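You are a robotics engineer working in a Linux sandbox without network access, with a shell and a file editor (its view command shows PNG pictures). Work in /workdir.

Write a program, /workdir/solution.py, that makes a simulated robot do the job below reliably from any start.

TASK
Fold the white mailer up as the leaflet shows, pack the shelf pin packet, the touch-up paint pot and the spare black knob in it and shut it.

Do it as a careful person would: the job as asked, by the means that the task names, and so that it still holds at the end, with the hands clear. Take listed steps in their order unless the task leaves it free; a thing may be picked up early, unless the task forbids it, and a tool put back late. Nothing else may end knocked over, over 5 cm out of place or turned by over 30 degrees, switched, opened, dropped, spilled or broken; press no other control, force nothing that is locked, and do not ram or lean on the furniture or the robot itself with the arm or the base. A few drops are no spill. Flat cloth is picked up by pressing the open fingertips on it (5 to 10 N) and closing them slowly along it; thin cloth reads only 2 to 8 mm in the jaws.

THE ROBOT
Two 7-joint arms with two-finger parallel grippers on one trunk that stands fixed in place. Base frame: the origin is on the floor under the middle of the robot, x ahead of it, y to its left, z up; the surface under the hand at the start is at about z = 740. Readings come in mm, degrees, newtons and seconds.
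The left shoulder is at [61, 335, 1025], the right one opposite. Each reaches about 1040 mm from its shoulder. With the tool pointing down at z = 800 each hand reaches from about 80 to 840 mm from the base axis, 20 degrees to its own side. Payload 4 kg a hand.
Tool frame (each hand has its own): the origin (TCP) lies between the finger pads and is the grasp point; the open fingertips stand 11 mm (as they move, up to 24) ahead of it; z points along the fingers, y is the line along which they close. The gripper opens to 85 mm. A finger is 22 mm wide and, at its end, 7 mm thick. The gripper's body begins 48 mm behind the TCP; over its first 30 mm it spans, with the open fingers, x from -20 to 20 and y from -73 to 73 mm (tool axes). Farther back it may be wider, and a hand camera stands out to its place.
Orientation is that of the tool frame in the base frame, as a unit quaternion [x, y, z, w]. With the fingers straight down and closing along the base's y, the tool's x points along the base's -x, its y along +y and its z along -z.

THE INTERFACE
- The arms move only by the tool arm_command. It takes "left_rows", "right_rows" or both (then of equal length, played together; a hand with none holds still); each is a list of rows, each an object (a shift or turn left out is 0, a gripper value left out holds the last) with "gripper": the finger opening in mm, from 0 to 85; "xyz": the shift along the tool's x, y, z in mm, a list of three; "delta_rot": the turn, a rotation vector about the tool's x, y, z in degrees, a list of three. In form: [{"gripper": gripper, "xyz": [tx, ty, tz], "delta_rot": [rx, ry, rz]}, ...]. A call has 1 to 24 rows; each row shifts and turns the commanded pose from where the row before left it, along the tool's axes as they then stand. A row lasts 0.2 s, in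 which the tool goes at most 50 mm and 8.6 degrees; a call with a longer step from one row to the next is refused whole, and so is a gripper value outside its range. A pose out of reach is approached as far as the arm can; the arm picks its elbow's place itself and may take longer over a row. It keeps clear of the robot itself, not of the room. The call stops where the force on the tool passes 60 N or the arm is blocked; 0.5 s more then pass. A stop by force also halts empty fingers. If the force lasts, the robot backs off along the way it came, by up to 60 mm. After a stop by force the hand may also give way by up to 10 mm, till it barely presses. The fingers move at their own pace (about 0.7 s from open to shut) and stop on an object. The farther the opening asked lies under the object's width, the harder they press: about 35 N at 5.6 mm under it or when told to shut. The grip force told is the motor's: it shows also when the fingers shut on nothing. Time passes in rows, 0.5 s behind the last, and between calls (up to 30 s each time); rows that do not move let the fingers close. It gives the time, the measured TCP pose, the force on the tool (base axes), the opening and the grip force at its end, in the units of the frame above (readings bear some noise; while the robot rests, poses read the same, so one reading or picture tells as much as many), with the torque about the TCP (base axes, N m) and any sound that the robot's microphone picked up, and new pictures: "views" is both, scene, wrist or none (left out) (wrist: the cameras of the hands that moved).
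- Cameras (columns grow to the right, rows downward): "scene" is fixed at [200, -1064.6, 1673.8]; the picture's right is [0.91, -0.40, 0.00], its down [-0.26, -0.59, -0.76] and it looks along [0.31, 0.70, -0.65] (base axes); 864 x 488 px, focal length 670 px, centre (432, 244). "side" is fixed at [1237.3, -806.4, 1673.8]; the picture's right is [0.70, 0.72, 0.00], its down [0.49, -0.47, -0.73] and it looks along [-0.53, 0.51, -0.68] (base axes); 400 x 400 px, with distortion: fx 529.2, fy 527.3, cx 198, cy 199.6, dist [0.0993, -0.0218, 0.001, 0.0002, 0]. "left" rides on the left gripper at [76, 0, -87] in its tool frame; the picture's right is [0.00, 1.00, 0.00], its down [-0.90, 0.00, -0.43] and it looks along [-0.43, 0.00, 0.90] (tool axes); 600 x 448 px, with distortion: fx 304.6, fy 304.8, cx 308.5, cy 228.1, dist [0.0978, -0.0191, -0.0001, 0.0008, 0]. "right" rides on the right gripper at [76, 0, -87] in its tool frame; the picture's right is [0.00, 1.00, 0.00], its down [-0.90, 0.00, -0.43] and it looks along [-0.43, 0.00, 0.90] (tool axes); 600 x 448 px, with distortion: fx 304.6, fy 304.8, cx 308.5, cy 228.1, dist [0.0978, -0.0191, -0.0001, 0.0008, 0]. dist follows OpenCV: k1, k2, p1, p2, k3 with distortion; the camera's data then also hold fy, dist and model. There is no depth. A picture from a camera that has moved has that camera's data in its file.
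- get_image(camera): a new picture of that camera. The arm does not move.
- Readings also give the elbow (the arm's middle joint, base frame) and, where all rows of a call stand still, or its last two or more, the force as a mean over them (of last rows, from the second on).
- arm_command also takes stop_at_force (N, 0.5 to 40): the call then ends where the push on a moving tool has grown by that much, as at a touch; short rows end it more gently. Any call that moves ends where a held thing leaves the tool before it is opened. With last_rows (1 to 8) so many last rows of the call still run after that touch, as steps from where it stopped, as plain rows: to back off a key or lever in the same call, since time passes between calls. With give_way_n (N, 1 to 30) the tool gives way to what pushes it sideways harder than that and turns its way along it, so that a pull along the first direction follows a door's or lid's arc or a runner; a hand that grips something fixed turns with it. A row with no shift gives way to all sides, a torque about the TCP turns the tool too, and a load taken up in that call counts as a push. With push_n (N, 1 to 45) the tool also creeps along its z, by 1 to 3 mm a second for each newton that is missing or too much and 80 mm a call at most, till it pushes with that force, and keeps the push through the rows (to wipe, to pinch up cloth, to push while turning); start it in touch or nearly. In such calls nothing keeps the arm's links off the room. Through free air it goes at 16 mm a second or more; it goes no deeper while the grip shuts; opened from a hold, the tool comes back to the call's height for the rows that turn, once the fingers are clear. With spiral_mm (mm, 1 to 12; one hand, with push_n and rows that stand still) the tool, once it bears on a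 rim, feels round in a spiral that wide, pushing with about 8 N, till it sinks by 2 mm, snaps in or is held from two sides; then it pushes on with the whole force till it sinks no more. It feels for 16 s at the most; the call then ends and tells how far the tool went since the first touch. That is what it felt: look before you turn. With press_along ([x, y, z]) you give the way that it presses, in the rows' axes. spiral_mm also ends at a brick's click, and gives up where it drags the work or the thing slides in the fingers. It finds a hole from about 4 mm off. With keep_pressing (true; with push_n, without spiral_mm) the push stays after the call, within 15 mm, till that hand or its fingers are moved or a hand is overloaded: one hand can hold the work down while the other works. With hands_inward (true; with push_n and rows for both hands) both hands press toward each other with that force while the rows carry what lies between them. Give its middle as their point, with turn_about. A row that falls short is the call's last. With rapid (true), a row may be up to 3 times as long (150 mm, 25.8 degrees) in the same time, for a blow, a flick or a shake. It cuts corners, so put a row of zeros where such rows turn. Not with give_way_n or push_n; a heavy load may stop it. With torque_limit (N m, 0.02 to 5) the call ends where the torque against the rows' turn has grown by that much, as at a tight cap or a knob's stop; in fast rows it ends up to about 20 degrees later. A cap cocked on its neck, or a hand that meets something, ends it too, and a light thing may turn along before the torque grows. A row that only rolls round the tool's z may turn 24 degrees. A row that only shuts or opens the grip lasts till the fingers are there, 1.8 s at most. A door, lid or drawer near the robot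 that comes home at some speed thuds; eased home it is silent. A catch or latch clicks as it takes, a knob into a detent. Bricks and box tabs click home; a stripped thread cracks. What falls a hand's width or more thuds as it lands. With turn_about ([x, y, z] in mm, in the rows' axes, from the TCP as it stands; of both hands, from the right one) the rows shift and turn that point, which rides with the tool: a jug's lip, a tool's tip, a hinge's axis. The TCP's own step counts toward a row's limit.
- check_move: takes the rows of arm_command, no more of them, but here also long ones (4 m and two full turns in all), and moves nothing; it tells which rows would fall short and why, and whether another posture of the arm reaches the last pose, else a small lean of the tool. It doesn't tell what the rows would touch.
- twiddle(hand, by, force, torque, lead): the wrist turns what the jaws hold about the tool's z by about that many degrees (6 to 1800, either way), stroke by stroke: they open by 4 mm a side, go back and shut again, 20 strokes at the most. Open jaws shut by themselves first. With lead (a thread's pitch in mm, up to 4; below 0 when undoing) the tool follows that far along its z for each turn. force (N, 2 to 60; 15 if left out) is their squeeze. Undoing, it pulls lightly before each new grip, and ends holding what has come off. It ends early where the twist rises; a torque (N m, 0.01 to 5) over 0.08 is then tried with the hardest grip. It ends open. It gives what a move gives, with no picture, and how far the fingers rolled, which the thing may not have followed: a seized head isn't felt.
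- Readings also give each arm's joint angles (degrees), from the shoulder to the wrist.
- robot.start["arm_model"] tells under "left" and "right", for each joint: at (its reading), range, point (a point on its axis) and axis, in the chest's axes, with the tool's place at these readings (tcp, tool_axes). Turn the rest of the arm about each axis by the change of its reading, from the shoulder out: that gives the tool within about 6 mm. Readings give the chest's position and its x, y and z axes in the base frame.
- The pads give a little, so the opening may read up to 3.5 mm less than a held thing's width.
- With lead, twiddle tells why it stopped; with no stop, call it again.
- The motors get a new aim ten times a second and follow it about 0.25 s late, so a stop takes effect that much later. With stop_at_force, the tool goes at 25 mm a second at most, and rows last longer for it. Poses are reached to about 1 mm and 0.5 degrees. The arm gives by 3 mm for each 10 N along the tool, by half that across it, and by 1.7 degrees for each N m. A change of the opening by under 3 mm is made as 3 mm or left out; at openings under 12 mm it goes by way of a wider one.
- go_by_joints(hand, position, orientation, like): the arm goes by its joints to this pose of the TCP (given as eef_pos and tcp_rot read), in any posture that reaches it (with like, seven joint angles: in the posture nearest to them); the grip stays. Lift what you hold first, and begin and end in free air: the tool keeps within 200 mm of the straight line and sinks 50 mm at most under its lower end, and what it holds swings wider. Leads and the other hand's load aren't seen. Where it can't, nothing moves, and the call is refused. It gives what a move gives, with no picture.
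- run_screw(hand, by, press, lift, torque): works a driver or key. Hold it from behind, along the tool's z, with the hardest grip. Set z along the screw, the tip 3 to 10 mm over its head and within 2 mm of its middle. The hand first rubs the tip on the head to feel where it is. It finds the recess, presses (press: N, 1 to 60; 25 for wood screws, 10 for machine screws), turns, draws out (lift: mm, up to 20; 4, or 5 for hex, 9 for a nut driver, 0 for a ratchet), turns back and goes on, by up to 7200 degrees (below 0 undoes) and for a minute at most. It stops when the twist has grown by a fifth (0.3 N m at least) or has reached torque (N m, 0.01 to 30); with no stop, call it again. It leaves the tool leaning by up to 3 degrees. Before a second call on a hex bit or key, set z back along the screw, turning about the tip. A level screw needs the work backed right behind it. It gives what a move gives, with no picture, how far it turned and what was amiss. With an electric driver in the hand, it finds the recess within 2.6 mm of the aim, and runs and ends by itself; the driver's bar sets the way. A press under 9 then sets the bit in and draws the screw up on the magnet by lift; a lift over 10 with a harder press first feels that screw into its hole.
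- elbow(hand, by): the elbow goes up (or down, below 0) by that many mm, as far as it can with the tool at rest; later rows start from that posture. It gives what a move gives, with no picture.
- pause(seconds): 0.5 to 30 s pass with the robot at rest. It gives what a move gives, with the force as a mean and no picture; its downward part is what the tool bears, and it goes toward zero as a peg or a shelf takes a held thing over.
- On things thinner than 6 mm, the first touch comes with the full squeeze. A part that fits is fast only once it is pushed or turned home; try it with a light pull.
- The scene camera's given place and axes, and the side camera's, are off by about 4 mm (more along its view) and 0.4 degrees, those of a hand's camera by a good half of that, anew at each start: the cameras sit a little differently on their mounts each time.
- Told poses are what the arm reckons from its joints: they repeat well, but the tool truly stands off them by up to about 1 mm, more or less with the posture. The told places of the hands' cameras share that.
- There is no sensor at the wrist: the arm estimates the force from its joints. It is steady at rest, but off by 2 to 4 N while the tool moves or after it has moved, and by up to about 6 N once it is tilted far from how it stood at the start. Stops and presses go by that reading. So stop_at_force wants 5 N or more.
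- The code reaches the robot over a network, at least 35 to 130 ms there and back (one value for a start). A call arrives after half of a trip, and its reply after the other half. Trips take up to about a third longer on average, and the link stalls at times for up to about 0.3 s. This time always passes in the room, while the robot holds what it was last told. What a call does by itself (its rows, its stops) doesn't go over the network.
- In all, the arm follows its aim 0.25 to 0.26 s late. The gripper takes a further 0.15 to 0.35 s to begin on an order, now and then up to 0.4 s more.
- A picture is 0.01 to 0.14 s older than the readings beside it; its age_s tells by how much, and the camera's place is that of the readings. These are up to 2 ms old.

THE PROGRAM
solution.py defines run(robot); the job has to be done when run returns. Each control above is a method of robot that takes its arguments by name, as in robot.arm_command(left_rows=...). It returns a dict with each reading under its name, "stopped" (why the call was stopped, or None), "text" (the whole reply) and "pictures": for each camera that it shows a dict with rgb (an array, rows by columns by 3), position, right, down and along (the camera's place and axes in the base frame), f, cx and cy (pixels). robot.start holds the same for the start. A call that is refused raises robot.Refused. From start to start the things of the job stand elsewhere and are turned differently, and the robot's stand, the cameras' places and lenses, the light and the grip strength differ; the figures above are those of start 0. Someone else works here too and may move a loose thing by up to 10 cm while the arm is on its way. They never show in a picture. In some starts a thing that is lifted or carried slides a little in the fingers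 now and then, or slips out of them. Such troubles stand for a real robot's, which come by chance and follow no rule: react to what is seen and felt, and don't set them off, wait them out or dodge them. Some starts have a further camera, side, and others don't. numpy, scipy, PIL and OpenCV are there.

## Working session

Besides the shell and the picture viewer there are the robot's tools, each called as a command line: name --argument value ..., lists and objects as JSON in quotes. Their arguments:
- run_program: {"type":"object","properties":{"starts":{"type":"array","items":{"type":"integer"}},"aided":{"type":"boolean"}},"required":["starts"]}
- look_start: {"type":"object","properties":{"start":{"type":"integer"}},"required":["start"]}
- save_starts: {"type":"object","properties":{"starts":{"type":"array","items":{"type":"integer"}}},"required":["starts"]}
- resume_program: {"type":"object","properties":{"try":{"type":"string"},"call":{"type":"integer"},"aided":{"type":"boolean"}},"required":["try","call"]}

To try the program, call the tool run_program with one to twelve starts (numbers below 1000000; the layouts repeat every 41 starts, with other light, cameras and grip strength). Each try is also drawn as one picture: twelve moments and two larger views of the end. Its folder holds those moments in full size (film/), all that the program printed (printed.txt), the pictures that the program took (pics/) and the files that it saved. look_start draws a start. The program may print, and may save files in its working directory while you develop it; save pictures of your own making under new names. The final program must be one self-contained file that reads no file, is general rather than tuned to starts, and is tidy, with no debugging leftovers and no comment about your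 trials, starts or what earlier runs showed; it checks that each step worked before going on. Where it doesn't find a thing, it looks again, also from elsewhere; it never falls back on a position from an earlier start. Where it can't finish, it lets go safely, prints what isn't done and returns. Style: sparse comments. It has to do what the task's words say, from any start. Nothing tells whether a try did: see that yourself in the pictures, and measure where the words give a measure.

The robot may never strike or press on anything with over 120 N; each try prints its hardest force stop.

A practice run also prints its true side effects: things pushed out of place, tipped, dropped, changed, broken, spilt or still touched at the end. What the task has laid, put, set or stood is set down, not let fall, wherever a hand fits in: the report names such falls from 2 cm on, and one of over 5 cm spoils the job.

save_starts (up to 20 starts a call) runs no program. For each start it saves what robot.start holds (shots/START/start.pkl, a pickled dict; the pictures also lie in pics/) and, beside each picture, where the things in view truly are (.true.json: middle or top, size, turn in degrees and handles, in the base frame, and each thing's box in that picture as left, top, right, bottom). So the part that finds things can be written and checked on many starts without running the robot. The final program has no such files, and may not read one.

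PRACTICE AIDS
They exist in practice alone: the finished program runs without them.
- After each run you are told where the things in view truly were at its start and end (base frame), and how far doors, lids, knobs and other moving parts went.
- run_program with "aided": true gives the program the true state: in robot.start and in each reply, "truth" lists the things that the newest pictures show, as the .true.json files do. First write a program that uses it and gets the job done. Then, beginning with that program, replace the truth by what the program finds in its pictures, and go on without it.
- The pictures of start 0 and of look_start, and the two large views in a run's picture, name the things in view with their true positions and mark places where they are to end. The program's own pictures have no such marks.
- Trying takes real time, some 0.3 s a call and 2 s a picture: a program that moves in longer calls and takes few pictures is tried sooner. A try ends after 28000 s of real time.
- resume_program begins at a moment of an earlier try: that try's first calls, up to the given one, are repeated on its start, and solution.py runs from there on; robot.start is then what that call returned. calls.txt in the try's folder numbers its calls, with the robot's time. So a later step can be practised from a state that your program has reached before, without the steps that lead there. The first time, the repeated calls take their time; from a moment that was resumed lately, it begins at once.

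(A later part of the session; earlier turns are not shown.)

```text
truly, at the start (base frame, mm): white mailer middle [562.0, -134.0, 741.0], turned -174.0 degrees; shelf pin packet middle [538.0, 90.0, 750.0], turned -59.0 degrees; white mailer inside top [562.0, -138.0, 743.0], turned -174.0 degrees; touch-up paint pot middle [400.0, 88.0, 755.0], turned 150.0 degrees; spare black knob middle [443.0, 25.0, 752.0], turned -95.0 degrees; white mailer right back ear middle [462.0, -230.0, 741.0], turned to 0.0 degrees (shut 90.0, open 0.0); white mailer back wall middle [571.0, -220.0, 741.0], turned to -0.0 degrees (shut 90.0, open 0.0); white mailer right lid wing middle [483.0, -315.0, 741.0], turned to 0.0 degrees (shut 90.0, open 0.0); white mailer right outer wall middle [445.0, -147.0, 741.0], turned to -0.0 degrees (shut 90.0, open 0.0); white mailer lid middle [581.0, -303.0, 741.0], turned to -0.0 degrees (shut 90.0, open 0.0); white mailer right wall top middle [412.0, -150.0, 741.0], turned to 0.0 degrees (shut 90.0, open 0.0); white mailer right inner wall middle [380.0, -154.0, 741.0], turned to 0.0 degrees (shut 90.0, open 0.0); white mailer right front ear middle [444.0, -62.0, 741.0], turned to -0.0 degrees (shut 90.0, open 0.0); white mailer tuck flap middle [589.0, -384.0, 741.0], turned to -0.0 degrees (shut 90.0, open 0.0); white mailer left back ear middle [680.0, -206.0, 741.0], turned to 0.0 degrees (shut 90.0, open 0.0); white mailer front wall middle [553.0, -49.0, 741.0], turned to 0.0 degrees (shut 90.0, open 0.0)
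truly, at the end (base frame, mm): white mailer middle [475.0, -75.0, 741.0], turned -180.0 degrees; shelf pin packet middle [471.0, -102.0, 753.0], turned -91.0 degrees; white mailer inside top [475.0, -79.0, 743.0], turned -180.0 degrees; touch-up paint pot middle [503.0, -56.0, 758.0], turned 151.0 degrees; spare black knob middle [448.0, -57.0, 755.0], turned -96.0 degrees; green cloth middle [526.0, -649.0, 741.0], its own corners [[365.0, -839.0, 741.0], [670.0, -837.0, 741.0], [677.0, -472.0, 741.0], [372.0, -474.0, 741.0]], 100% lying open
truly, parts that move: white mailer right back ear turns from 90 (shut) to 0 (open) degrees: 0 at the start, -27.8 to 159 on the way, 89.5 at the end; white mailer back wall turns from 90 (shut) to 0 (open) degrees: -0 at the start, -0 to 148.1 on the way, 90.9 at the end; white mailer right lid wing turns from 90 (shut) to 0 (open) degrees: 0 at the start, -15.3 to 162.9 on the way, 96.3 at the end; white mailer right outer wall turns from 90 (shut) to 0 (open) degrees: -0 at the start, -0.7 to 90.5 on the way, 89.5 at the end; white mailer lid turns from 90 (shut) to 0 (open) degrees: -0 at the start, -3.9 to 91.5 on the way, 91.5 at the end; white mailer right wall top turns from 90 (shut) to 0 (open) degrees: 0 at the start, 0 to 99.2 on the way, 91.1 at the end; white mailer right inner wall turns from 90 (shut) to 0 (open) degrees: 0 at the start, 0 to 109.2 on the way, 88.2 at the end; white mailer right front ear turns from 90 (shut) to 0 (open) degrees: -0 at the start, -44.4 to 157.8 on the way, 89.5 at the end
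The mailer is folded, packed and shut.

start 1028: the program ran to its end; ended at 1182 s after 463 calls; force stops 0; side effects: none; picture: runs/136_start1028/film.png
truly, at the start (base frame, mm): white mailer middle [547.0, -239.0, 742.0], turned -148.0 degrees; shelf pin packet middle [611.0, 51.0, 750.0], turned 30.0 degrees; white mailer inside top [549.0, -243.0, 743.0], turned -148.0 degrees; touch-up paint pot middle [421.0, 49.0, 755.0], turned -105.0 degrees; spare black knob middle [428.0, -17.0, 752.0], turned -32.0 degrees; white mailer right back ear middle [498.0, -369.0, 742.0], turned to -0.0 degrees (shut 90.0, open 0.0); white mailer right outer wall middle [446.0, -301.0, 742.0], turned to -0.0 degrees (shut 90.0, open 0.0); white mailer back wall middle [592.0, -313.0, 742.0], turned to 0.4 degrees (shut 90.0, open 0.0); white mailer right wall top middle [418.0, -318.0, 742.0], turned to 0.0 degrees (shut 90.0, open 0.0); white mailer right lid wing middle [553.0, -437.0, 743.0], turned to 0.2 degrees (shut 90.0, open 0.0); white mailer right inner wall middle [391.0, -335.0, 742.0], turned to 0.0 degrees (shut 90.0, open 0.0); white mailer lid middle [636.0, -384.0, 743.0], turned to 0.4 degrees (shut 90.0, open 0.0); white mailer right front ear middle [409.0, -225.0, 742.0], turned to -0.0 degrees (shut 90.0, open 0.0); white mailer front wall middle [502.0, -166.0, 742.0], turned to 0.0 degrees (shut 90.0, open 0.0); white mailer left back ear middle [685.0, -254.0, 742.0], turned to -0.0 degrees (shut 90.0, open 0.0); white mailer tuck flap middle [679.0, -453.0, 744.0], turned to 0.0 degrees (shut 90.0, open 0.0)
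truly, at the end (base frame, mm): white mailer middle [475.0, -75.0, 741.0], turned -180.0 degrees; shelf pin packet middle [472.0, -104.0, 753.0], turned 0.0 degrees; white mailer inside top [475.0, -79.0, 743.0], turned -180.0 degrees; touch-up paint pot middle [500.0, -59.0, 758.0], turned -106.0 degrees; spare black knob middle [447.0, -58.0, 755.0], turned -32.0 degrees; green cloth middle [526.0, -649.0, 741.0], its own corners [[365.0, -839.0, 741.0], [670.0, -837.0, 741.0], [676.0, -472.0, 741.0], [372.0, -474.0, 741.0]], 100% lying open
truly, parts that move: white mailer right back ear turns from 90 (shut) to 0 (open) degrees: -0 at the start, -52 to 160 on the way, 89.5 at the end; white mailer right outer wall turns from 90 (shut) to 0 (open) degrees: -0 at the start, -1.4 to 90.5 on the way, 89.5 at the end; white mailer back wall turns from 90 (shut) to 0 (open) degrees: 0.4 at the start, -0.1 to 154.2 on the way, 91 at the end; white mailer right wall top turns from 90 (shut) to 0 (open) degrees: 0 at the start, -0.1 to 99.1 on the way, 92.9 at the end; white mailer right lid wing turns from 90 (shut) to 0 (open) degrees: 0.2 at the start, -16.1 to 167.1 on the way, 98 at the end; white mailer right inner wall turns from 90 (shut) to 0 (open) degrees: 0 at the start, 0 to 108.9 on the way, 86.4 at the end; white mailer lid turns from 90 (shut) to 0 (open) degrees: 0.4 at the start, -4.2 to 91.5 on the way, 91.4 at the end; white mailer right front ear turns from 90 (shut) to 0 (open) degrees: -0 at the start, -28.7 to 158.5 on the way, 89.5 at the end
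The mailer is folded, packed and shut.

start 1029: the program ran to its end; ended at 1239 s after 507 calls; force stops 0; side effects: none; picture: runs/136_start1029/film.png
truly, at the start (base frame, mm): white mailer middle [540.0, -238.0, 741.0], turned -75.0 degrees; shelf pin packet middle [557.0, 99.0, 750.0], turned 0.0 degrees; white mailer inside top [543.0, -237.0, 743.0], turned -75.0 degrees; touch-up paint pot middle [454.0, 49.0, 755.0], turned 115.0 degrees; spare black knob middle [519.0, 27.0, 752.0], turned -64.0 degrees; white mailer right front ear middle [487.0, -366.0, 741.0], turned to -0.0 degrees (shut 90.0, open 0.0); white mailer right outer wall middle [571.0, -352.0, 741.0], turned to -0.0 degrees (shut 90.0, open 0.0); white mailer right wall top middle [579.0, -384.0, 741.0], turned to 0.0 degrees (shut 90.0, open 0.0); white mailer right inner wall middle [588.0, -415.0, 741.0], turned to 0.0 degrees (shut 90.0, open 0.0); white mailer front wall middle [457.0, -261.0, 741.0], turned to 0.0 degrees (shut 90.0, open 0.0); white mailer right back ear middle [650.0, -322.0, 741.0], turned to 0.0 degrees (shut 90.0, open 0.0); white mailer back wall middle [623.0, -215.0, 741.0], turned to -0.0 degrees (shut 90.0, open 0.0); white mailer left front ear middle [429.0, -154.0, 741.0], turned to -0.0 degrees (shut 90.0, open 0.0); white mailer right lid wing middle [731.0, -288.0, 741.0], turned to 0.0 degrees (shut 90.0, open 0.0); white mailer left outer wall middle [509.0, -124.0, 741.0], turned to -0.0 degrees (shut 90.0, open 0.0); white mailer left inner wall middle [491.0, -61.0, 741.0], turned to 0.0 degrees (shut 90.0, open 0.0)
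truly, at the end (base frame, mm): white mailer middle [513.0, -49.0, 741.0], turned 180.0 degrees; shelf pin packet middle [513.0, -74.0, 753.0], turned 0.0 degrees; white mailer inside top [513.0, -53.0, 743.0], turned 180.0 degrees; touch-up paint pot middle [540.0, -28.0, 758.0], turned 84.0 degrees; spare black knob middle [486.0, -27.0, 755.0], turned -67.0 degrees; green cloth middle [576.0, -649.0, 741.0], its own corners [[415.0, -839.0, 741.0], [720.0, -837.0, 741.0], [727.0, -472.0, 741.0], [421.0, -474.0, 741.0]], 100% lying open
truly, parts that move: white mailer right front ear turns from 90 (shut) to 0 (open) degrees: -0 at the start, -40.7 to 158.6 on the way, 89.5 at the end; white mailer right outer wall turns from 90 (shut) to 0 (open) degrees: -0 at the start, -0.3 to 90.5 on the way, 89.5 at the end; white mailer right wall top turns from 90 (shut) to 0 (open) degrees: 0 at the start, -0.1 to 99.3 on the way, 91.2 at the end; white mailer right inner wall turns from 90 (shut) to 0 (open) degrees: 0 at the start, 0 to 110.6 on the way, 88.1 at the end; white mailer front wall turns from 90 (shut) to 0 (open) degrees: 0 at the start, 0 to 149.9 on the way, 89.4 at the end; white mailer right back ear turns from 90 (shut) to 0 (open) degrees: 0 at the start, -48.6 to 158 on the way, 89.5 at the end; white mailer back wall turns from 90 (shut) to 0 (open) degrees: -0 at the start, -0.1 to 153.2 on the way, 90.9 at the end; white mailer left front ear turns from 90 (shut) to 0 (open) degrees: -0 at the start, -40.7 to 158.6 on the way, 89.5 at the end
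While trying to pack the black knob: the black knob is not between the fingers
The mailer is folded, packed and shut.

start 1030: the program ran to its end; ended at 1241 s after 492 calls; force stops 0; side effects: none; picture: runs/136_start1030/film.png
truly, at the start (base frame, mm): white mailer middle [496.0, -159.0, 741.0], turned -85.0 degrees; shelf pin packet middle [417.0, 128.0, 750.0], turned -61.0 degrees; white mailer inside top [500.0, -158.0, 743.0], turned -85.0 degrees; touch-up paint pot middle [665.0, 71.0, 755.0], turned 151.0 degrees; spare black knob middle [578.0, 119.0, 752.0], turned 141.0 degrees; white mailer right outer wall middle [505.0, -276.0, 741.0], turned to -0.0 degrees (shut 90.0, open 0.0); white mailer right wall top middle [508.0, -309.0, 741.0], turned to 0.0 degrees (shut 90.0, open 0.0); white mailer right inner wall middle [510.0, -341.0, 741.0], turned to 0.0 degrees (shut 90.0, open 0.0); white mailer right back ear middle [589.0, -261.0, 741.0], turned to 0.0 degrees (shut 90.0, open 0.0); white mailer right front ear middle [420.0, -275.0, 741.0], turned to -0.0 degrees (shut 90.0, open 0.0); white mailer back wall middle [582.0, -152.0, 741.0], turned to -0.0 degrees (shut 90.0, open 0.0); white mailer right lid wing middle [674.0, -243.0, 741.0], turned to 0.0 degrees (shut 90.0, open 0.0); white mailer front wall middle [410.0, -165.0, 741.0], turned to 0.0 degrees (shut 90.0, open 0.0); white mailer lid middle [666.0, -145.0, 741.0], turned to -0.0 degrees (shut 90.0, open 0.0); white mailer left inner wall middle [481.0, 24.0, 741.0], turned to 0.0 degrees (shut 90.0, open 0.0); white mailer left outer wall middle [486.0, -41.0, 741.0], turned to -0.0 degrees (shut 90.0, open 0.0)
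truly, at the end (base frame, mm): white mailer middle [472.0, -76.0, 741.0], turned -180.0 degrees; shelf pin packet middle [472.0, -99.0, 753.0], turned -90.0 degrees; white mailer inside top [472.0, -80.0, 743.0], turned -180.0 degrees; touch-up paint pot middle [498.0, -55.0, 758.0], turned 119.0 degrees; spare black knob middle [443.0, -55.0, 755.0], turned 141.0 degrees; green cloth middle [526.0, -599.0, 741.0], its own corners [[365.0, -789.0, 741.0], [670.0, -788.0, 741.0], [676.0, -423.0, 741.0], [372.0, -424.0, 741.0]], 100% lying open
truly, parts that move: white mailer right outer wall turns from 90 (shut) to 0 (open) degrees: -0 at the start, -0.5 to 90.5 on the way, 89.5 at the end; white mailer right wall top turns from 90 (shut) to 0 (open) degrees: 0 at the start, -1.1 to 99.3 on the way, 92.3 at the end; white mailer right inner wall turns from 90 (shut) to 0 (open) degrees: 0 at the start, -0.1 to 98.8 on the way, 87 at the end; white mailer right back ear turns from 90 (shut) to 0 (open) degrees: 0 at the start, -46 to 159.3 on the way, 89.5 at the end; white mailer right front ear turns from 90 (shut) to 0 (open) degrees: -0 at the start, -19.8 to 155.7 on the way, 89.5 at the end; white mailer back wall turns from 90 (shut) to 0 (open) degrees: -0 at the start, -0.2 to 152.5 on the way, 90.9 at the end; white mailer right lid wing turns from 90 (shut) to 0 (open) degrees: 0 at the start, -15.9 to 163.8 on the way, 96.9 at the end; white mailer front wall turns from 90 (shut) to 0 (open) degrees: 0 at the start, 0 to 143.5 on the way, 89.5 at the end
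While trying to pack the shelf pin packet: the shelf pin packet is not between the fingers
The mailer is folded, packed and shut.

start 1031: the program ran to its end; ended at 1304 s after 537 calls; force stops 0; side effects: none; picture: runs/136_start1031/film.png
truly, at the start (base frame, mm): white mailer middle [552.0, -84.0, 741.0], turned 173.0 degrees; shelf pin packet middle [526.0, 176.0, 750.0], turned -22.0 degrees; white mailer inside top [551.0, -88.0, 743.0], turned 173.0 degrees; touch-up paint pot middle [442.0, 155.0, 755.0], turned -156.0 degrees; spare black knob middle [522.0, 96.0, 752.0], turned -137.0 degrees; white mailer back wall middle [541.0, -170.0, 742.0], turned to 0.2 degrees (shut 90.0, open 0.0); white mailer right back ear middle [433.0, -155.0, 742.0], turned to -0.0 degrees (shut 90.0, open 0.0); white mailer lid middle [531.0, -254.0, 742.0], turned to 0.3 degrees (shut 90.0, open 0.0); white mailer right lid wing middle [433.0, -243.0, 742.0], turned to -0.0 degrees (shut 90.0, open 0.0); white mailer right outer wall middle [435.0, -70.0, 742.0], turned to 0.0 degrees (shut 90.0, open 0.0); white mailer left back ear middle [651.0, -182.0, 742.0], turned to -0.0 degrees (shut 90.0, open 0.0); white mailer left lid wing middle [629.0, -266.0, 742.0], turned to -0.0 degrees (shut 90.0, open 0.0); white mailer right wall top middle [402.0, -66.0, 742.0], turned to -0.0 degrees (shut 90.0, open 0.0); white mailer tuck flap middle [521.0, -334.0, 743.0], turned to 0.1 degrees (shut 90.0, open 0.0); white mailer left outer wall middle [669.0, -99.0, 741.0], turned to -0.0 degrees (shut 90.0, open 0.0); white mailer front wall middle [562.0, 1.0, 741.0], turned to 0.0 degrees (shut 90.0, open 0.0)
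truly, at the end (base frame, mm): white mailer middle [475.0, -77.0, 741.0], turned 180.0 degrees; shelf pin packet middle [474.0, -104.0, 753.0], turned -1.0 degrees; white mailer inside top [475.0, -81.0, 743.0], turned 180.0 degrees; touch-up paint pot middle [501.0, -58.0, 758.0], turned -156.0 degrees; spare black knob middle [447.0, -56.0, 755.0], turned -95.0 degrees; green cloth middle [526.0, -549.0, 741.0], its own corners [[365.0, -739.0, 741.0], [670.0, -737.0, 741.0], [677.0, -372.0, 741.0], [371.0, -374.0, 741.0]], 100% lying open; stain bottle middle [543.0, -797.0, 773.0], turned -90.0 degrees; roller sleeve middle [625.0, -797.0, 778.0], turned 90.0 degrees; filler tub middle [455.0, -797.0, 761.0], turned -90.0 degrees
truly, parts that move: white mailer back wall turns from 90 (shut) to 0 (open) degrees: 0.2 at the start, -0.1 to 152.7 on the way, 91 at the end; white mailer right back ear turns from 90 (shut) to 0 (open) degrees: -0 at the start, -46.7 to 159.6 on the way, 89.5 at the end; white mailer lid turns from 90 (shut) to 0 (open) degrees: 0.3 at the start, -3.9 to 91.4 on the way, 91.4 at the end; white mailer right lid wing turns from 90 (shut) to 0 (open) degrees: -0 at the start, -15.3 to 162.5 on the way, 95.9 at the end; white mailer right outer wall turns from 90 (shut) to 0 (open) degrees: 0 at the start, -0.5 to 90.5 on the way, 89.5 at the end; white mailer left back ear turns from 90 (shut) to 0 (open) degrees: -0 at the start, -46.7 to 160.7 on the way, 89.5 at the end; white mailer left lid wing turns from 90 (shut) to 0 (open) degrees: -0 at the start, -15.8 to 162.9 on the way, 96.3 at the end; white mailer right wall top turns from 90 (shut) to 0 (open) degrees: -0 at the start, -0 to 99.2 on the way, 93 at the end
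While trying to pack the black knob: stopped in row 4 (left hand): the held thing left the tool; the commanded pose is now the measured one
While trying to pack the black knob: stopped in row 7 (left hand): the held thing left the tool; the commanded pose is now the measured one
The mailer is folded, packed and shut.

start 1032: the program ran to its end; ended at 1191 s after 468 calls; force stops 0; side effects: none; picture: runs/136_start1032/film.png
truly, at the start (base frame, mm): white mailer middle [517.0, -157.0, 741.0], turned -66.0 degrees; shelf pin packet middle [599.0, 99.0, 750.0], turned -136.0 degrees; white mailer inside top [521.0, -156.0, 743.0], turned -66.0 degrees; touch-up paint pot middle [482.0, 98.0, 755.0], turned -117.0 degrees; spare black knob middle [714.0, 56.0, 752.0], turned -31.0 degrees; white mailer left inner wall middle [444.0, 10.0, 741.0], turned to 0.0 degrees (shut 90.0, open 0.0); white mailer front wall middle [439.0, -192.0, 741.0], turned to 0.0 degrees (shut 90.0, open 0.0); white mailer left back ear middle [551.0, -23.0, 741.0], turned to 0.0 degrees (shut 90.0, open 0.0); white mailer left wall top middle [457.0, -19.0, 741.0], turned to 0.0 degrees (shut 90.0, open 0.0); white mailer right front ear middle [484.0, -292.0, 741.0], turned to -0.0 degrees (shut 90.0, open 0.0); white mailer right outer wall middle [565.0, -265.0, 741.0], turned to -0.0 degrees (shut 90.0, open 0.0); white mailer left lid wing middle [635.0, 2.0, 741.0], turned to 0.0 degrees (shut 90.0, open 0.0); white mailer right wall top middle [578.0, -295.0, 741.0], turned to 0.0 degrees (shut 90.0, open 0.0); white mailer back wall middle [596.0, -123.0, 741.0], turned to -0.0 degrees (shut 90.0, open 0.0); white mailer left outer wall middle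 [470.0, -49.0, 741.0], turned to -0.0 degrees (shut 90.0, open 0.0); white mailer right back ear middle [639.0, -224.0, 741.0], turned to 0.0 degrees (shut 90.0, open 0.0)
truly, at the end (base frame, mm): white mailer middle [508.0, -57.0, 741.0], turned 180.0 degrees; shelf pin packet middle [508.0, -85.0, 753.0], turned 179.0 degrees; white mailer inside top [508.0, -61.0, 743.0], turned 180.0 degrees; touch-up paint pot middle [533.0, -39.0, 758.0], turned -118.0 degrees; spare black knob middle [481.0, -41.0, 755.0], turned -62.0 degrees; green cloth middle [576.0, -649.0, 741.0], its own corners [[415.0, -839.0, 741.0], [720.0, -837.0, 741.0], [727.0, -472.0, 741.0], [422.0, -474.0, 741.0]], 100% lying open
truly, parts that move: white mailer left inner wall turns from 90 (shut) to 0 (open) degrees: 0 at the start, 0 to 109.4 on the way, 90.7 at the end; white mailer front wall turns from 90 (shut) to 0 (open) degrees: 0 at the start, 0 to 150.4 on the way, 89.5 at the end; white mailer left back ear turns from 90 (shut) to 0 (open) degrees: 0 at the start, -39.5 to 160.9 on the way, 89.5 at the end; white mailer left wall top turns from 90 (shut) to 0 (open) degrees: 0 at the start, 0 to 90.1 on the way, 88.6 at the end; white mailer right front ear turns from 90 (shut) to 0 (open) degrees: -0 at the start, -42.7 to 159.7 on the way, 89.5 at the end; white mailer right outer wall turns from 90 (shut) to 0 (open) degrees: -0 at the start, -0.3 to 90.5 on the way, 89.5 at the end; white mailer left lid wing turns from 90 (shut) to 0 (open) degrees: 0 at the start, -15.6 to 157.2 on the way, 92.2 at the end; white mailer right wall top turns from 90 (shut) to 0 (open) degrees: 0 at the start, 0 to 99.4 on the way, 91.6 at the end
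The mailer is folded, packed and shut.

start 1033: the program ran to its end; ended at 1117 s after 438 calls; force stops 0; side effects: none; picture: runs/136_start1033/film.png
truly, at the start (base frame, mm): white mailer middle [659.0, -74.0, 741.0], turned 146.0 degrees; shelf pin packet middle [665.0, 178.0, 750.0], turned -28.0 degrees; white mailer inside top [657.0, -77.0, 743.0], turned 146.0 degrees; touch-up paint pot middle [465.0, 183.0, 755.0], turned 16.0 degrees; spare black knob middle [742.0, 176.0, 752.0], turned -45.0 degrees; white mailer right lid wing middle [482.0, -162.0, 741.0], turned to 0.0 degrees (shut 90.0, open 0.0); white mailer right back ear middle [521.0, -84.0, 741.0], turned to 0.0 degrees (shut 90.0, open 0.0); white mailer lid middle [565.0, -216.0, 741.0], turned to -0.0 degrees (shut 90.0, open 0.0); white mailer tuck flap middle [520.0, -283.0, 741.0], turned to -0.0 degrees (shut 90.0, open 0.0); white mailer back wall middle [611.0, -146.0, 741.0], turned to -0.0 degrees (shut 90.0, open 0.0); white mailer right inner wall middle [506.0, 27.0, 741.0], turned to 0.0 degrees (shut 90.0, open 0.0); white mailer right wall top middle [533.0, 9.0, 741.0], turned to 0.0 degrees (shut 90.0, open 0.0); white mailer right outer wall middle [561.0, -9.0, 741.0], turned to -0.0 degrees (shut 90.0, open 0.0); white mailer right front ear middle [614.0, 57.0, 741.0], turned to -0.0 degrees (shut 90.0, open 0.0); white mailer left lid wing middle [646.0, -271.0, 741.0], turned to 0.0 degrees (shut 90.0, open 0.0); white mailer left back ear middle [704.0, -205.0, 741.0], turned to 0.0 degrees (shut 90.0, open 0.0)
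truly, at the end (base frame, mm): white mailer middle [555.0, -4.0, 741.0], turned 180.0 degrees; shelf pin packet middle [555.0, -30.0, 753.0], turned -90.0 degrees; white mailer inside top [555.0, -8.0, 743.0], turned 180.0 degrees; touch-up paint pot middle [580.0, 16.0, 758.0], turned 15.0 degrees; spare black knob middle [525.0, 21.0, 755.0], turned 151.0 degrees; green cloth middle [625.0, -549.0, 741.0], its own corners [[465.0, -739.0, 741.0], [770.0, -738.0, 741.0], [776.0, -372.0, 741.0], [471.0, -377.0, 741.0]], 100% lying open; filler tub middle [555.0, -797.0, 761.0], turned -90.0 degrees; stain bottle middle [643.0, -797.0, 773.0], turned -90.0 degrees
truly, parts that move: white mailer right lid wing turns from 90 (shut) to 0 (open) degrees: 0 at the start, -15.4 to 163.4 on the way, 96.7 at the end; white mailer right back ear turns from 90 (shut) to 0 (open) degrees: 0 at the start, -51.9 to 156.9 on the way, 89.5 at the end; white mailer lid turns from 90 (shut) to 0 (open) degrees: -0 at the start, -4.1 to 91.5 on the way, 91.5 at the end; white mailer tuck flap turns from 90 (shut) to 0 (open) degrees: -0 at the start, -0.9 to 101.6 on the way, 88 at the end; white mailer back wall turns from 90 (shut) to 0 (open) degrees: -0 at the start, -0 to 154.1 on the way, 90.9 at the end; white mailer right inner wall turns from 90 (shut) to 0 (open) degrees: 0 at the start, 0 to 110 on the way, 89.1 at the end; white mailer right wall top turns from 90 (shut) to 0 (open) degrees: 0 at the start, 0 to 99.3 on the way, 90.2 at the end; white mailer right outer wall turns from 90 (shut) to 0 (open) degrees: -0 at the start, -0.3 to 90.5 on the way, 89.5 at the end
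The mailer is folded, packed and shut.

start 1034: the program ran to its end; ended at 1206 s after 476 calls; force stops 0; side effects: none; picture: runs/136_start1034/film.png
truly, at the start (base frame, mm): white mailer middle [491.0, -149.0, 741.0], turned -42.0 degrees; shelf pin packet middle [715.0, 117.0, 750.0], turned 156.0 degrees; white mailer inside top [494.0, -146.0, 743.0], turned -42.0 degrees; touch-up paint pot middle [397.0, 147.0, 755.0], turned -122.0 degrees; spare black knob middle [460.0, 99.0, 752.0], turned 7.0 degrees; white mailer right front ear middle [515.0, -286.0, 741.0], turned to -0.0 degrees (shut 90.0, open 0.0); white mailer front wall middle [433.0, -212.0, 741.0], turned to 0.0 degrees (shut 90.0, open 0.0); white mailer right outer wall middle [578.0, -229.0, 741.0], turned to -0.0 degrees (shut 90.0, open 0.0); white mailer left lid wing middle [534.0, 44.0, 741.0], turned to 0.0 degrees (shut 90.0, open 0.0); white mailer right wall top middle [602.0, -251.0, 741.0], turned to 0.0 degrees (shut 90.0, open 0.0); white mailer right inner wall middle [626.0, -273.0, 741.0], turned to 0.0 degrees (shut 90.0, open 0.0); white mailer right back ear middle [629.0, -161.0, 741.0], turned to 0.0 degrees (shut 90.0, open 0.0); white mailer back wall middle [549.0, -86.0, 741.0], turned to -0.0 degrees (shut 90.0, open 0.0); white mailer left front ear middle [353.0, -137.0, 741.0], turned to -0.0 degrees (shut 90.0, open 0.0); white mailer left outer wall middle [404.0, -69.0, 741.0], turned to -0.0 degrees (shut 90.0, open 0.0); white mailer left back ear middle [467.0, -13.0, 741.0], turned to 0.0 degrees (shut 90.0, open 0.0)
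truly, at the end (base frame, mm): white mailer middle [475.0, -77.0, 741.0], turned 180.0 degrees; shelf pin packet middle [477.0, -103.0, 753.0], turned 90.0 degrees; white mailer inside top [475.0, -81.0, 743.0], turned 180.0 degrees; touch-up paint pot middle [498.0, -59.0, 758.0], turned -122.0 degrees; spare black knob middle [445.0, -59.0, 755.0], turned 7.0 degrees; green cloth middle [526.0, -599.0, 741.0], its own corners [[365.0, -789.0, 741.0], [670.0, -787.0, 741.0], [677.0, -422.0, 741.0], [371.0, -424.0, 741.0]], 100% lying open
truly, parts that move: white mailer right front ear turns from 90 (shut) to 0 (open) degrees: -0 at the start, -42.3 to 163.4 on the way, 89.5 at the end; white mailer front wall turns from 90 (shut) to 0 (open) degrees: 0 at the start, 0 to 150.3 on the way, 89.4 at the end; white mailer right outer wall turns from 90 (shut) to 0 (open) degrees: -0 at the start, -0.3 to 90.5 on the way, 89.5 at the end; white mailer left lid wing turns from 90 (shut) to 0 (open) degrees: 0 at the start, -16 to 153.3 on the way, 89.6 at the end; white mailer right wall top turns from 90 (shut) to 0 (open) degrees: 0 at the start, 0 to 99.2 on the way, 91.5 at the end; white mailer right inner wall turns from 90 (shut) to 0 (open) degrees: 0 at the start, 0 to 109 on the way, 87.8 at the end; white mailer right back ear turns from 90 (shut) to 0 (open) degrees: 0 at the start, -48.4 to 156.5 on the way, 89.5 at the end; white mailer back wall turns from 90 (shut) to 0 (open) degrees: -0 at the start, -0 to 153.1 on the way, 91 at the end
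The mailer is folded, packed and shut.

start 1035: the program ran to its end; ended at 1329 s after 559 calls; force stops 0; side effects: none; picture: runs/136_start1035/film.png
truly, at the start (base frame, mm): white mailer middle [553.0, -133.0, 741.0], turned -87.0 degrees; shelf pin packet middle [664.0, 83.0, 750.0], turned -127.0 degrees; white mailer inside top [557.0, -133.0, 743.0], turned -87.0 degrees; touch-up paint pot middle [491.0, 134.0, 755.0], turned 175.0 degrees; spare black knob middle [757.0, 144.0, 752.0], turned 74.0 degrees; white mailer left inner wall middle [544.0, 49.0, 741.0], turned to 0.0 degrees (shut 90.0, open 0.0); white mailer left wall top middle [545.0, 17.0, 741.0], turned to 0.0 degrees (shut 90.0, open 0.0); white mailer left outer wall middle [547.0, -16.0, 741.0], turned to -0.0 degrees (shut 90.0, open 0.0); white mailer left front ear middle [463.0, -28.0, 741.0], turned to -0.0 degrees (shut 90.0, open 0.0); white mailer front wall middle [468.0, -138.0, 741.0], turned to 0.0 degrees (shut 90.0, open 0.0); white mailer left back ear middle [632.0, -19.0, 741.0], turned to 0.0 degrees (shut 90.0, open 0.0); white mailer right front ear middle [474.0, -248.0, 741.0], turned to -0.0 degrees (shut 90.0, open 0.0); white mailer right outer wall middle [559.0, -251.0, 741.0], turned to -0.0 degrees (shut 90.0, open 0.0); white mailer right wall top middle [561.0, -284.0, 741.0], turned to 0.0 degrees (shut 90.0, open 0.0); white mailer left lid wing middle [719.0, -26.0, 741.0], turned to 0.0 degrees (shut 90.0, open 0.0); white mailer right inner wall middle [563.0, -316.0, 741.0], turned to 0.0 degrees (shut 90.0, open 0.0)
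truly, at the end (base frame, mm): white mailer middle [574.0, 21.0, 741.0], turned 180.0 degrees; shelf pin packet middle [575.0, -3.0, 753.0], turned -90.0 degrees; white mailer inside top [574.0, 17.0, 743.0], turned 180.0 degrees; touch-up paint pot middle [599.0, 43.0, 758.0], turned 174.0 degrees; spare black knob middle [526.0, 47.0, 757.0], turned -85.0 degrees; green cloth middle [626.0, -599.0, 741.0], its own corners [[465.0, -789.0, 741.0], [770.0, -788.0, 741.0], [776.0, -422.0, 741.0], [471.0, -425.0, 741.0]], 100% lying open
truly, parts that move: white mailer left inner wall turns from 90 (shut) to 0 (open) degrees: 0 at the start, 0 to 109.1 on the way, 89.3 at the end; white mailer left wall top turns from 90 (shut) to 0 (open) degrees: 0 at the start, 0 to 95.8 on the way, 90 at the end; white mailer left outer wall turns from 90 (shut) to 0 (open) degrees: -0 at the start, -0 to 90.5 on the way, 89.5 at the end; white mailer left front ear turns from 90 (shut) to 0 (open) degrees: -0 at the start, -14.7 to 157.8 on the way, 89.5 at the end; white mailer front wall turns from 90 (shut) to 0 (open) degrees: 0 at the start, 0 to 141.9 on the way, 89.4 at the end; white mailer left back ear turns from 90 (shut) to 0 (open) degrees: 0 at the start, -48.1 to 158.4 on the way, 89.5 at the end; white mailer right front ear turns from 90 (shut) to 0 (open) degrees: -0 at the start, -14.7 to 157.2 on the way, 89.5 at the end; white mailer right outer wall turns from 90 (shut) to 0 (open) degrees: -0 at the start, -0.2 to 90.5 on the way, 89.5 at the end
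While trying to pack the shelf pin packet: the shelf pin packet is not between the fingers
While trying to pack the shelf pin packet: stopped in row 5 (left hand): the held thing left the tool; the commanded pose is now the measured one
While trying to pack the black knob: stopped in row 4 (left hand): the held thing left the tool; the commanded pose is now the measured one
The mailer is folded, packed and shut.
```

```bash
cd /workdir && cp solution.py tmp/solution_136.py && rm -rf tmp/src_136 && cp -r src tmp/src_136 && ./L 136
```

```text
12 (1520, 870)
```

View /workdir/tmp/m.png

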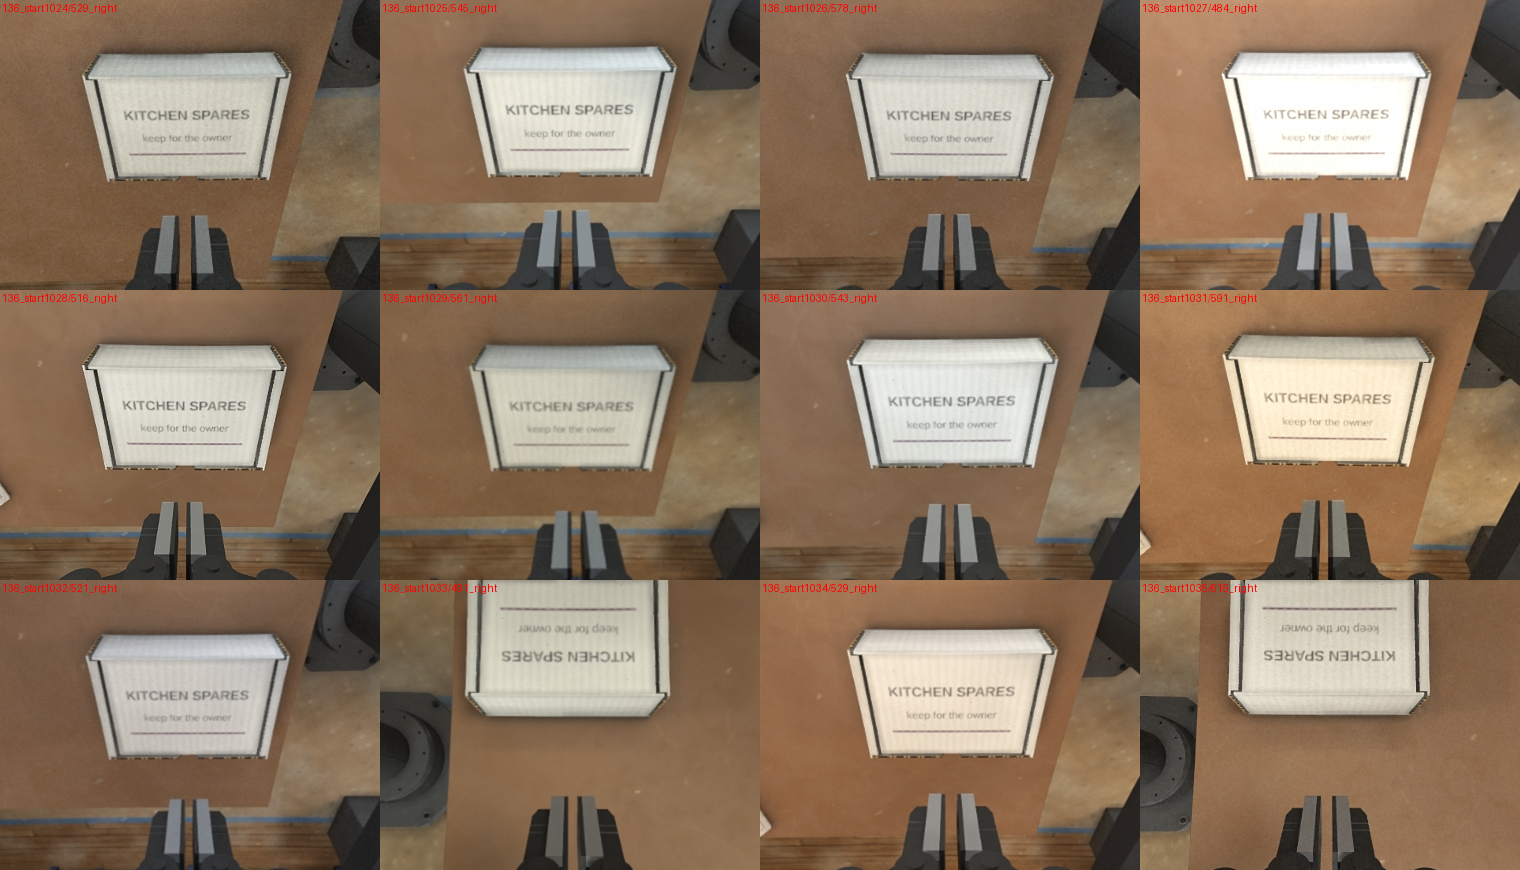

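```bash
cd /workdir && ls runs/136_start1035/pics | tail -45 | tr '\n' ' '; echo; cat runs/136_start1035/printed.txt; tail -150 runs/136_start1035/calls.txt | cut -c1-170 | head -110
```

```text
450_left.png 454_left.json 454_left.png 457_left.json 457_left.png 469_left.json 469_left.png 473_left.json 473_left.png 476_left.json 476_left.png 479_left.json 479_left.png 482_left.json 482_left.png 499_left.json 499_left.png 502_left.json 502_left.png 506_left.json 506_left.png 524_left.json 524_left.png 527_left.json 527_left.png 530_left.json 530_left.png 546_left.json 546_left.png 550_left.json 550_left.png 553_left.json 553_left.png 556_left.json 556_left.png 559_left.json 559_left.png 562_left.json 562_left.png 579_left.json 579_left.png 612_right.json 612_right.png 615_right.json 615_right.png 
While trying to pack the shelf pin packet: the shelf pin packet is not between the fingers
While trying to pack the shelf pin packet: stopped in row 5 (left hand): the held thing left the tool; the commanded pose is now the measured one
While trying to pack the black knob: stopped in row 4 (left hand): the held thing left the tool; the commanded pose is now the measured one
The mailer is folded, packed and shut.
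410 1014.7 s arm_command
411 1016.3 s arm_command
412 1020.5 s go_by_joints
413 1022.7 s arm_command
414 1026.6 s arm_command
415 1027.6 s pause
416 1027.7 s get_image
417 1029.3 s go_by_joints
418 1033.7 s arm_command
419 1034.7 s pause
420 1034.8 s get_image
421 1037.6 s arm_command
422 1038.6 s pause
423 1038.7 s get_image
424 1043.0 s arm_command
425 1044.0 s pause
426 1044.0 s get_image
427 1048.6 s arm_command
428 1049.6 s pause
429 1049.7 s get_image
430 1050.7 s arm_command
431 1052.8 s arm_command
432 1054.8 s arm_command
433 1056.5 s arm_command
434 1060.7 s arm_command
435 1062.8 s arm_command
436 1066.3 s arm_command
437 1067.5 s arm_command
438 1069.8 s arm_command
439 1071.9 s arm_command
440 1074.2 s arm_command
441 1080.5 s go_by_joints
442 1081.8 s arm_command
443 1085.7 s arm_command
444 1086.8 s pause
445 1086.8 s get_image
446 1090.1 s arm_command
447 1091.1 s pause
448 1091.2 s get_image
449 1097.1 s arm_command
450 1100.0 s arm_command
451 1101.0 s pause
452 1101.1 s get_image
453 1102.1 s arm_command
454 1104.2 s arm_command
455 1106.1 s arm_command
456 1107.6 s arm_command
457 1110.7 s arm_command
458 1112.5 s arm_command
459 1116.0 s arm_command
460 1117.2 s arm_command
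461 1119.5 s arm_command
462 1120.7 s arm_command
463 1122.0 s arm_command
464 1123.8 s go_by_joints
465 1130.6 s go_by_joints
466 1131.9 s arm_command
467 1135.8 s arm_command
468 1136.8 s pause
469 1136.9 s get_image
470 1140.3 s arm_command
471 1141.3 s pause
472 1141.4 s get_image
473 1146.6 s arm_command
474 1147.7 s pause
475 1147.7 s get_image
476 1148.7 s arm_command
477 1150.9 s arm_command
478 1152.7 s arm_command
479 1154.2 s arm_command
480 1159.6 s arm_command
481 1160.8 s arm_command
482 1162.1 s arm_command
483 1163.8 s arm_command
484 1165.2 s arm_command
485 1167.2 s go_by_joints
486 1170.8 s go_by_joints
487 1172.1 s arm_command
488 1176.0 s arm_command
489 1177.0 s pause
490 1177.1 s get_image
491 1178.8 s go_by_joints
492 1183.1 s arm_command
493 1184.1 s pause
494 1184.2 s get_image
495 1187.0 s arm_command
496 1188.0 s pause
497 1188.1 s get_image
498 1191.5 s arm_command
499 1192.5 s pause
500 1192.6 s get_image
501 1198.5 s arm_command
502 1199.5 s pause
503 1199.5 s get_image
504 1202.5 s arm_command
505 1203.5 s pause
506 1203.6 s get_image
507 1204.5 s arm_command
508 1207.1 s arm_command
509 1208.4 s arm_command
510 1210.0 s arm_command
511 1211.9 s arm_command
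512 1213.7 s arm_command
513 1217.3 s arm_command
514 1218.5 s arm_command
515 1220.8 s arm_command
516 1222.1 s arm_command
517 1223.6 s arm_command
518 1230.4 s go_by_joints
519 1231.8 s arm_command
```

```bash
cd /workdir && cat src/i_pack.py
```

```text
# Places in the box that the hand can reach between the lid's wings.
SLOTS = np.array([(1, 24, 3), (-25, -22, 3), (26, -22, 3)])
FLOOR = np.stack([*np.meshgrid(np.arange(-76, 77), np.arange(-50, 51)), np.full((101, 153), 22)], -1)


def hand_points(opening):
    """Points on the outside of the hand (tool frame)."""
    half = opening / 2
    sections = [(0, -11, 11, half + 11), (22, -11, 11, half + 13), (48, -18, 18, half + 32), (89, -20, 20, 75),
                (107, -55, 100, 45), (145, -55, 100, 45), (230, -50, 50, 50)]
    return np.array([(x, y, fingertip(opening) - back) for back, low, high, wide in sections
                     for x in np.linspace(low, high, 4) for y in np.linspace(-wide, wide, 7)])


class Hold:
    """A way for the left hand to hold a thing."""

    def __init__(self, name, rest, width, lean):
        self.name, self.rest, self.width, self.lean = name, rest, width, lean
        self.opening = width + 24

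    def spot(self, place, bearing, up=0, grip=None):
        point = vec(0, 0, fingertip(self.width) - self.rest.depth)
        return Spot(place + (self.rest.height + up) * UP, aim(bearing, bearing, self.lean), point, grip)


class Pack(Fold):
    load, floor, taken = None, None, np.zeros(FLOOR.shape[:2], bool)

    def turn_box(self):
        """Turns the box by its lid till its front faces the things."""
        near = self.table.near
        wishes = (near + 110, near + 130, 600), (-330, -120, -70), [(patch(-150, 150, -140, 60), 1, 0)]
        frames = self.router().way(self.box, 180, wishes)

        def at(frame, z=158, grip=None):
            return frame.spot([0, 57.5, z], aim(180), TIP, grip)

        self.travel({'left': self.aside('left')})
        self.travel({'right': at(self.box, 270, 50)})
        self.go('right', at(self.box, 240))
        self.go('right', at(self.box), step=15)
        self.pinch('right', at(self.box))
        self.box = frames[-1]
        self.go('right', *map(at, frames), step=15, swing=5, carrying=True)
        self.go('right', at(self.box, grip=24))
        self.go('right', at(self.box, 260), step=20)

    def look_inside(self):
        """Returns where the floor of the box has changed since it was last looked at."""
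        view = self.inspect('left')
        before, self.floor = self.floor, np.log(view.read(view.rgb, view.project(self.box.out(FLOOR))) + 0.03)
        change = self.floor - (self.floor if before is None else before)
        return ndimage.binary_opening(abs(change - np.median(change, (0, 1))).max(2) > 0.2, iterations=6)

    def free_slot(self):
        return min(SLOTS, key=lambda slot: max(self.taken[np.hypot(*(FLOOR - slot).T[:2]).T < 24].sum(), 200))

    def outside(self):
        return [name for name in RESTS if name not in self.packed]

    def seek(self, name):
        """Looks where the thing was last seen, then farther round."""
        last = [(self.things[name].origin, 330)] if name in self.things else []
        views = []
        for place, height in last + [(vec(x, y, TABLE), 450) for y in (120, -120) for x in (500, 720)]:
            views.append(self.look('left', place, height * UP))
            found = find_things(views[-2:], self.outside(), self.mailer(), self.table)
            self.things.update({other: frame for other, frame in found.items() if other == name or other not in self.things
                                or np.linalg.norm(frame.origin - self.things[other].origin) < 130})
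            if name in found:
                return
        raise Failed(f'the {name} was not found')

    def room(self, hold, place, bearing):
        """How far the hand keeps from the box, the leaflet and the other things, and from the end of its reach."""
        spot = hold.spot(place, bearing)
        points = spot.place_of(hand_points(hold.opening))
        x, y, z = self.box.into(points).T
        gaps = [np.max([abs(x) - 92, abs(y) - 62, z - np.where(y > -5, 230, 65)], 0),
                self.table.at(self.table.standing, points)]
        for other in self.outside():
            if other != hold.name and other in self.things:
                gaps.append(np.maximum(np.hypot(*(points - self.things[other].origin).T[:2]) - RADIUS[other], z - 32))
        arm = np.linalg.norm(stretch('left', spot))
        return min(np.min(gaps), REACH + 22 - arm, arm - 270)

    def choose_hold(self, name):
        """The roomiest hold; a thing too far off for the usual lean gets a flatter one."""
        thing = self.things[name]
        rest = thing.rest
        if len(rest.widths) > 1:
            ways = [(thing.yaw + 90 * k, rest.widths[k % 2]) for k in range(4)]
        else:
            ways = [(bearing, rest.widths[0]) for bearing in range(0, 360, 15)]

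        def merit(option):
            hold, bearing = option
            roll = unwound('left', aim(bearing))[0]
            return min(self.room(hold, thing.origin, bearing), 20) - 0.01 * abs(roll - 450) - 0.6 * hold.lean

        return max(((Hold(name, rest, width, lean), bearing) for bearing, width in ways for lean in (rest.lean, 38)),
                   key=merit)

    def hover(self, name):
        """Brings the open hand over the thing, and follows it if it has been moved."""
        for _ in range(4):
            self.seek(name)
            for _ in range(3):
                (hold, bearing), last = self.choose_hold(name), self.things[name]
                self.travel({'left': hold.spot(last.origin, bearing, 70, hold.opening)})
                view = self.view('left')
                likes = [likeness(view, name, view.cover(self.mailer()))]
                thing, quality = match_thing([view], likes, name, last.origin, last.rest)
                if quality < 0.55:
                    break
                self.things[name] = thing
                swing = wrap(2 * (thing.yaw - last.yaw)) / 2
                if thing.rest is last.rest and np.linalg.norm(thing.origin - last.origin) < 8 and abs(swing) < 10:
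                    return hold, bearing + swing
        raise Failed(f'the {name} did not stay in view')

    def pick(self, name):
        hold, bearing = self.hover(name)
        place = self.things[name].origin
        self.go('left', hold.spot(place, bearing, 36))
        if self.go('left', hold.spot(place, bearing), step=5, stop_at_force=14):
            raise Failed(f'the fingers landed on something beside the {name}')
        self.go('left', hold.spot(place, bearing, grip=hold.width - 8))
        if self.arms.width('left') < hold.width - 6.5:
            self.go('left', hold.spot(place, bearing, grip=0))
        if self.arms.width('left') < 15:
            raise Failed(f'the {name} is not between the fingers')
        self.load = hold, place, bearing
        self.go('left', hold.spot(place, bearing, 15), hold.spot(place, bearing, 36), step=8, carrying=True)

    def set_down(self, place, bearing, up):
        """Carries the load at this height to a place, lowers it and lets go."""
        hold, width = self.load[0], self.arms.width('left')
        self.go('left', hold.spot(place, bearing, up), step=20, swing=6, carrying=True)
        self.go('left', hold.spot(place, bearing, -1), step=5, stop_at_force=10, carrying=True)
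        self.load = None
        self.go('left', self.arms.shifted('left', 0, width + 10))
        self.go('left', self.arms.shifted('left', UP * 25), self.arms.shifted('left', UP * 90), step=12)

    def set_aside(self):
        """Stands the load at the table's left end, where there is most room."""
        hold, _, bearing = self.load
        places = [vec(self.table.near + x, self.table.left - y, TABLE) for y in (50, 80, 110) for x in range(50, 330, 10)]
        place = max(places, key=lambda p: min(self.room(hold, p, bearing), 50) + 0.1 * p[1] - 0.02 * p[0])
        self.set_down(place, bearing, 36)
        self.things[hold.name].origin = place

    def in_the_way(self):
        return [name for name, frame in self.things.items() if frame.origin[1] - RADIUS[name] < self.table.left - 200]

    def make_room(self):
        for name in self.in_the_way():
            self.pick(name)
            self.set_aside()
            self.seek(name)
            self.inspect('right', y=70)

    def stow(self, name):
        self.pick(name)
        hold, _, bearing = self.load
        if hold.lean != hold.rest.lean:
            self.set_aside()
            raise Failed(f'the {name} had to be brought nearer first')
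        porch, front = self.box.out([0, -125, 0]), self.box.yaw - 90
        self.go('left', hold.spot(porch, bearing, 36), hold.spot(porch, bearing, 76), hold.spot(porch, front, 76),
                step=20, swing=6, carrying=True)
        self.set_down(self.box.out(self.free_slot()), front, 73)
        self.go('left', hold.spot(porch, front, 130))
```

```bash
cd /workdir && P=runs/136_start1035/pics && ./M -c 4 -s 0.65 $P/506_left.png $P/524_left.png $P/527_left.png $P/530_left.png $P/546_left.png $P/550_left.png $P/553_left.png $P/556_left.png $P/559_left.png $P/562_left.png $P/579_left.png $P/612_right.png
```

```text
12 (1560, 873)
```

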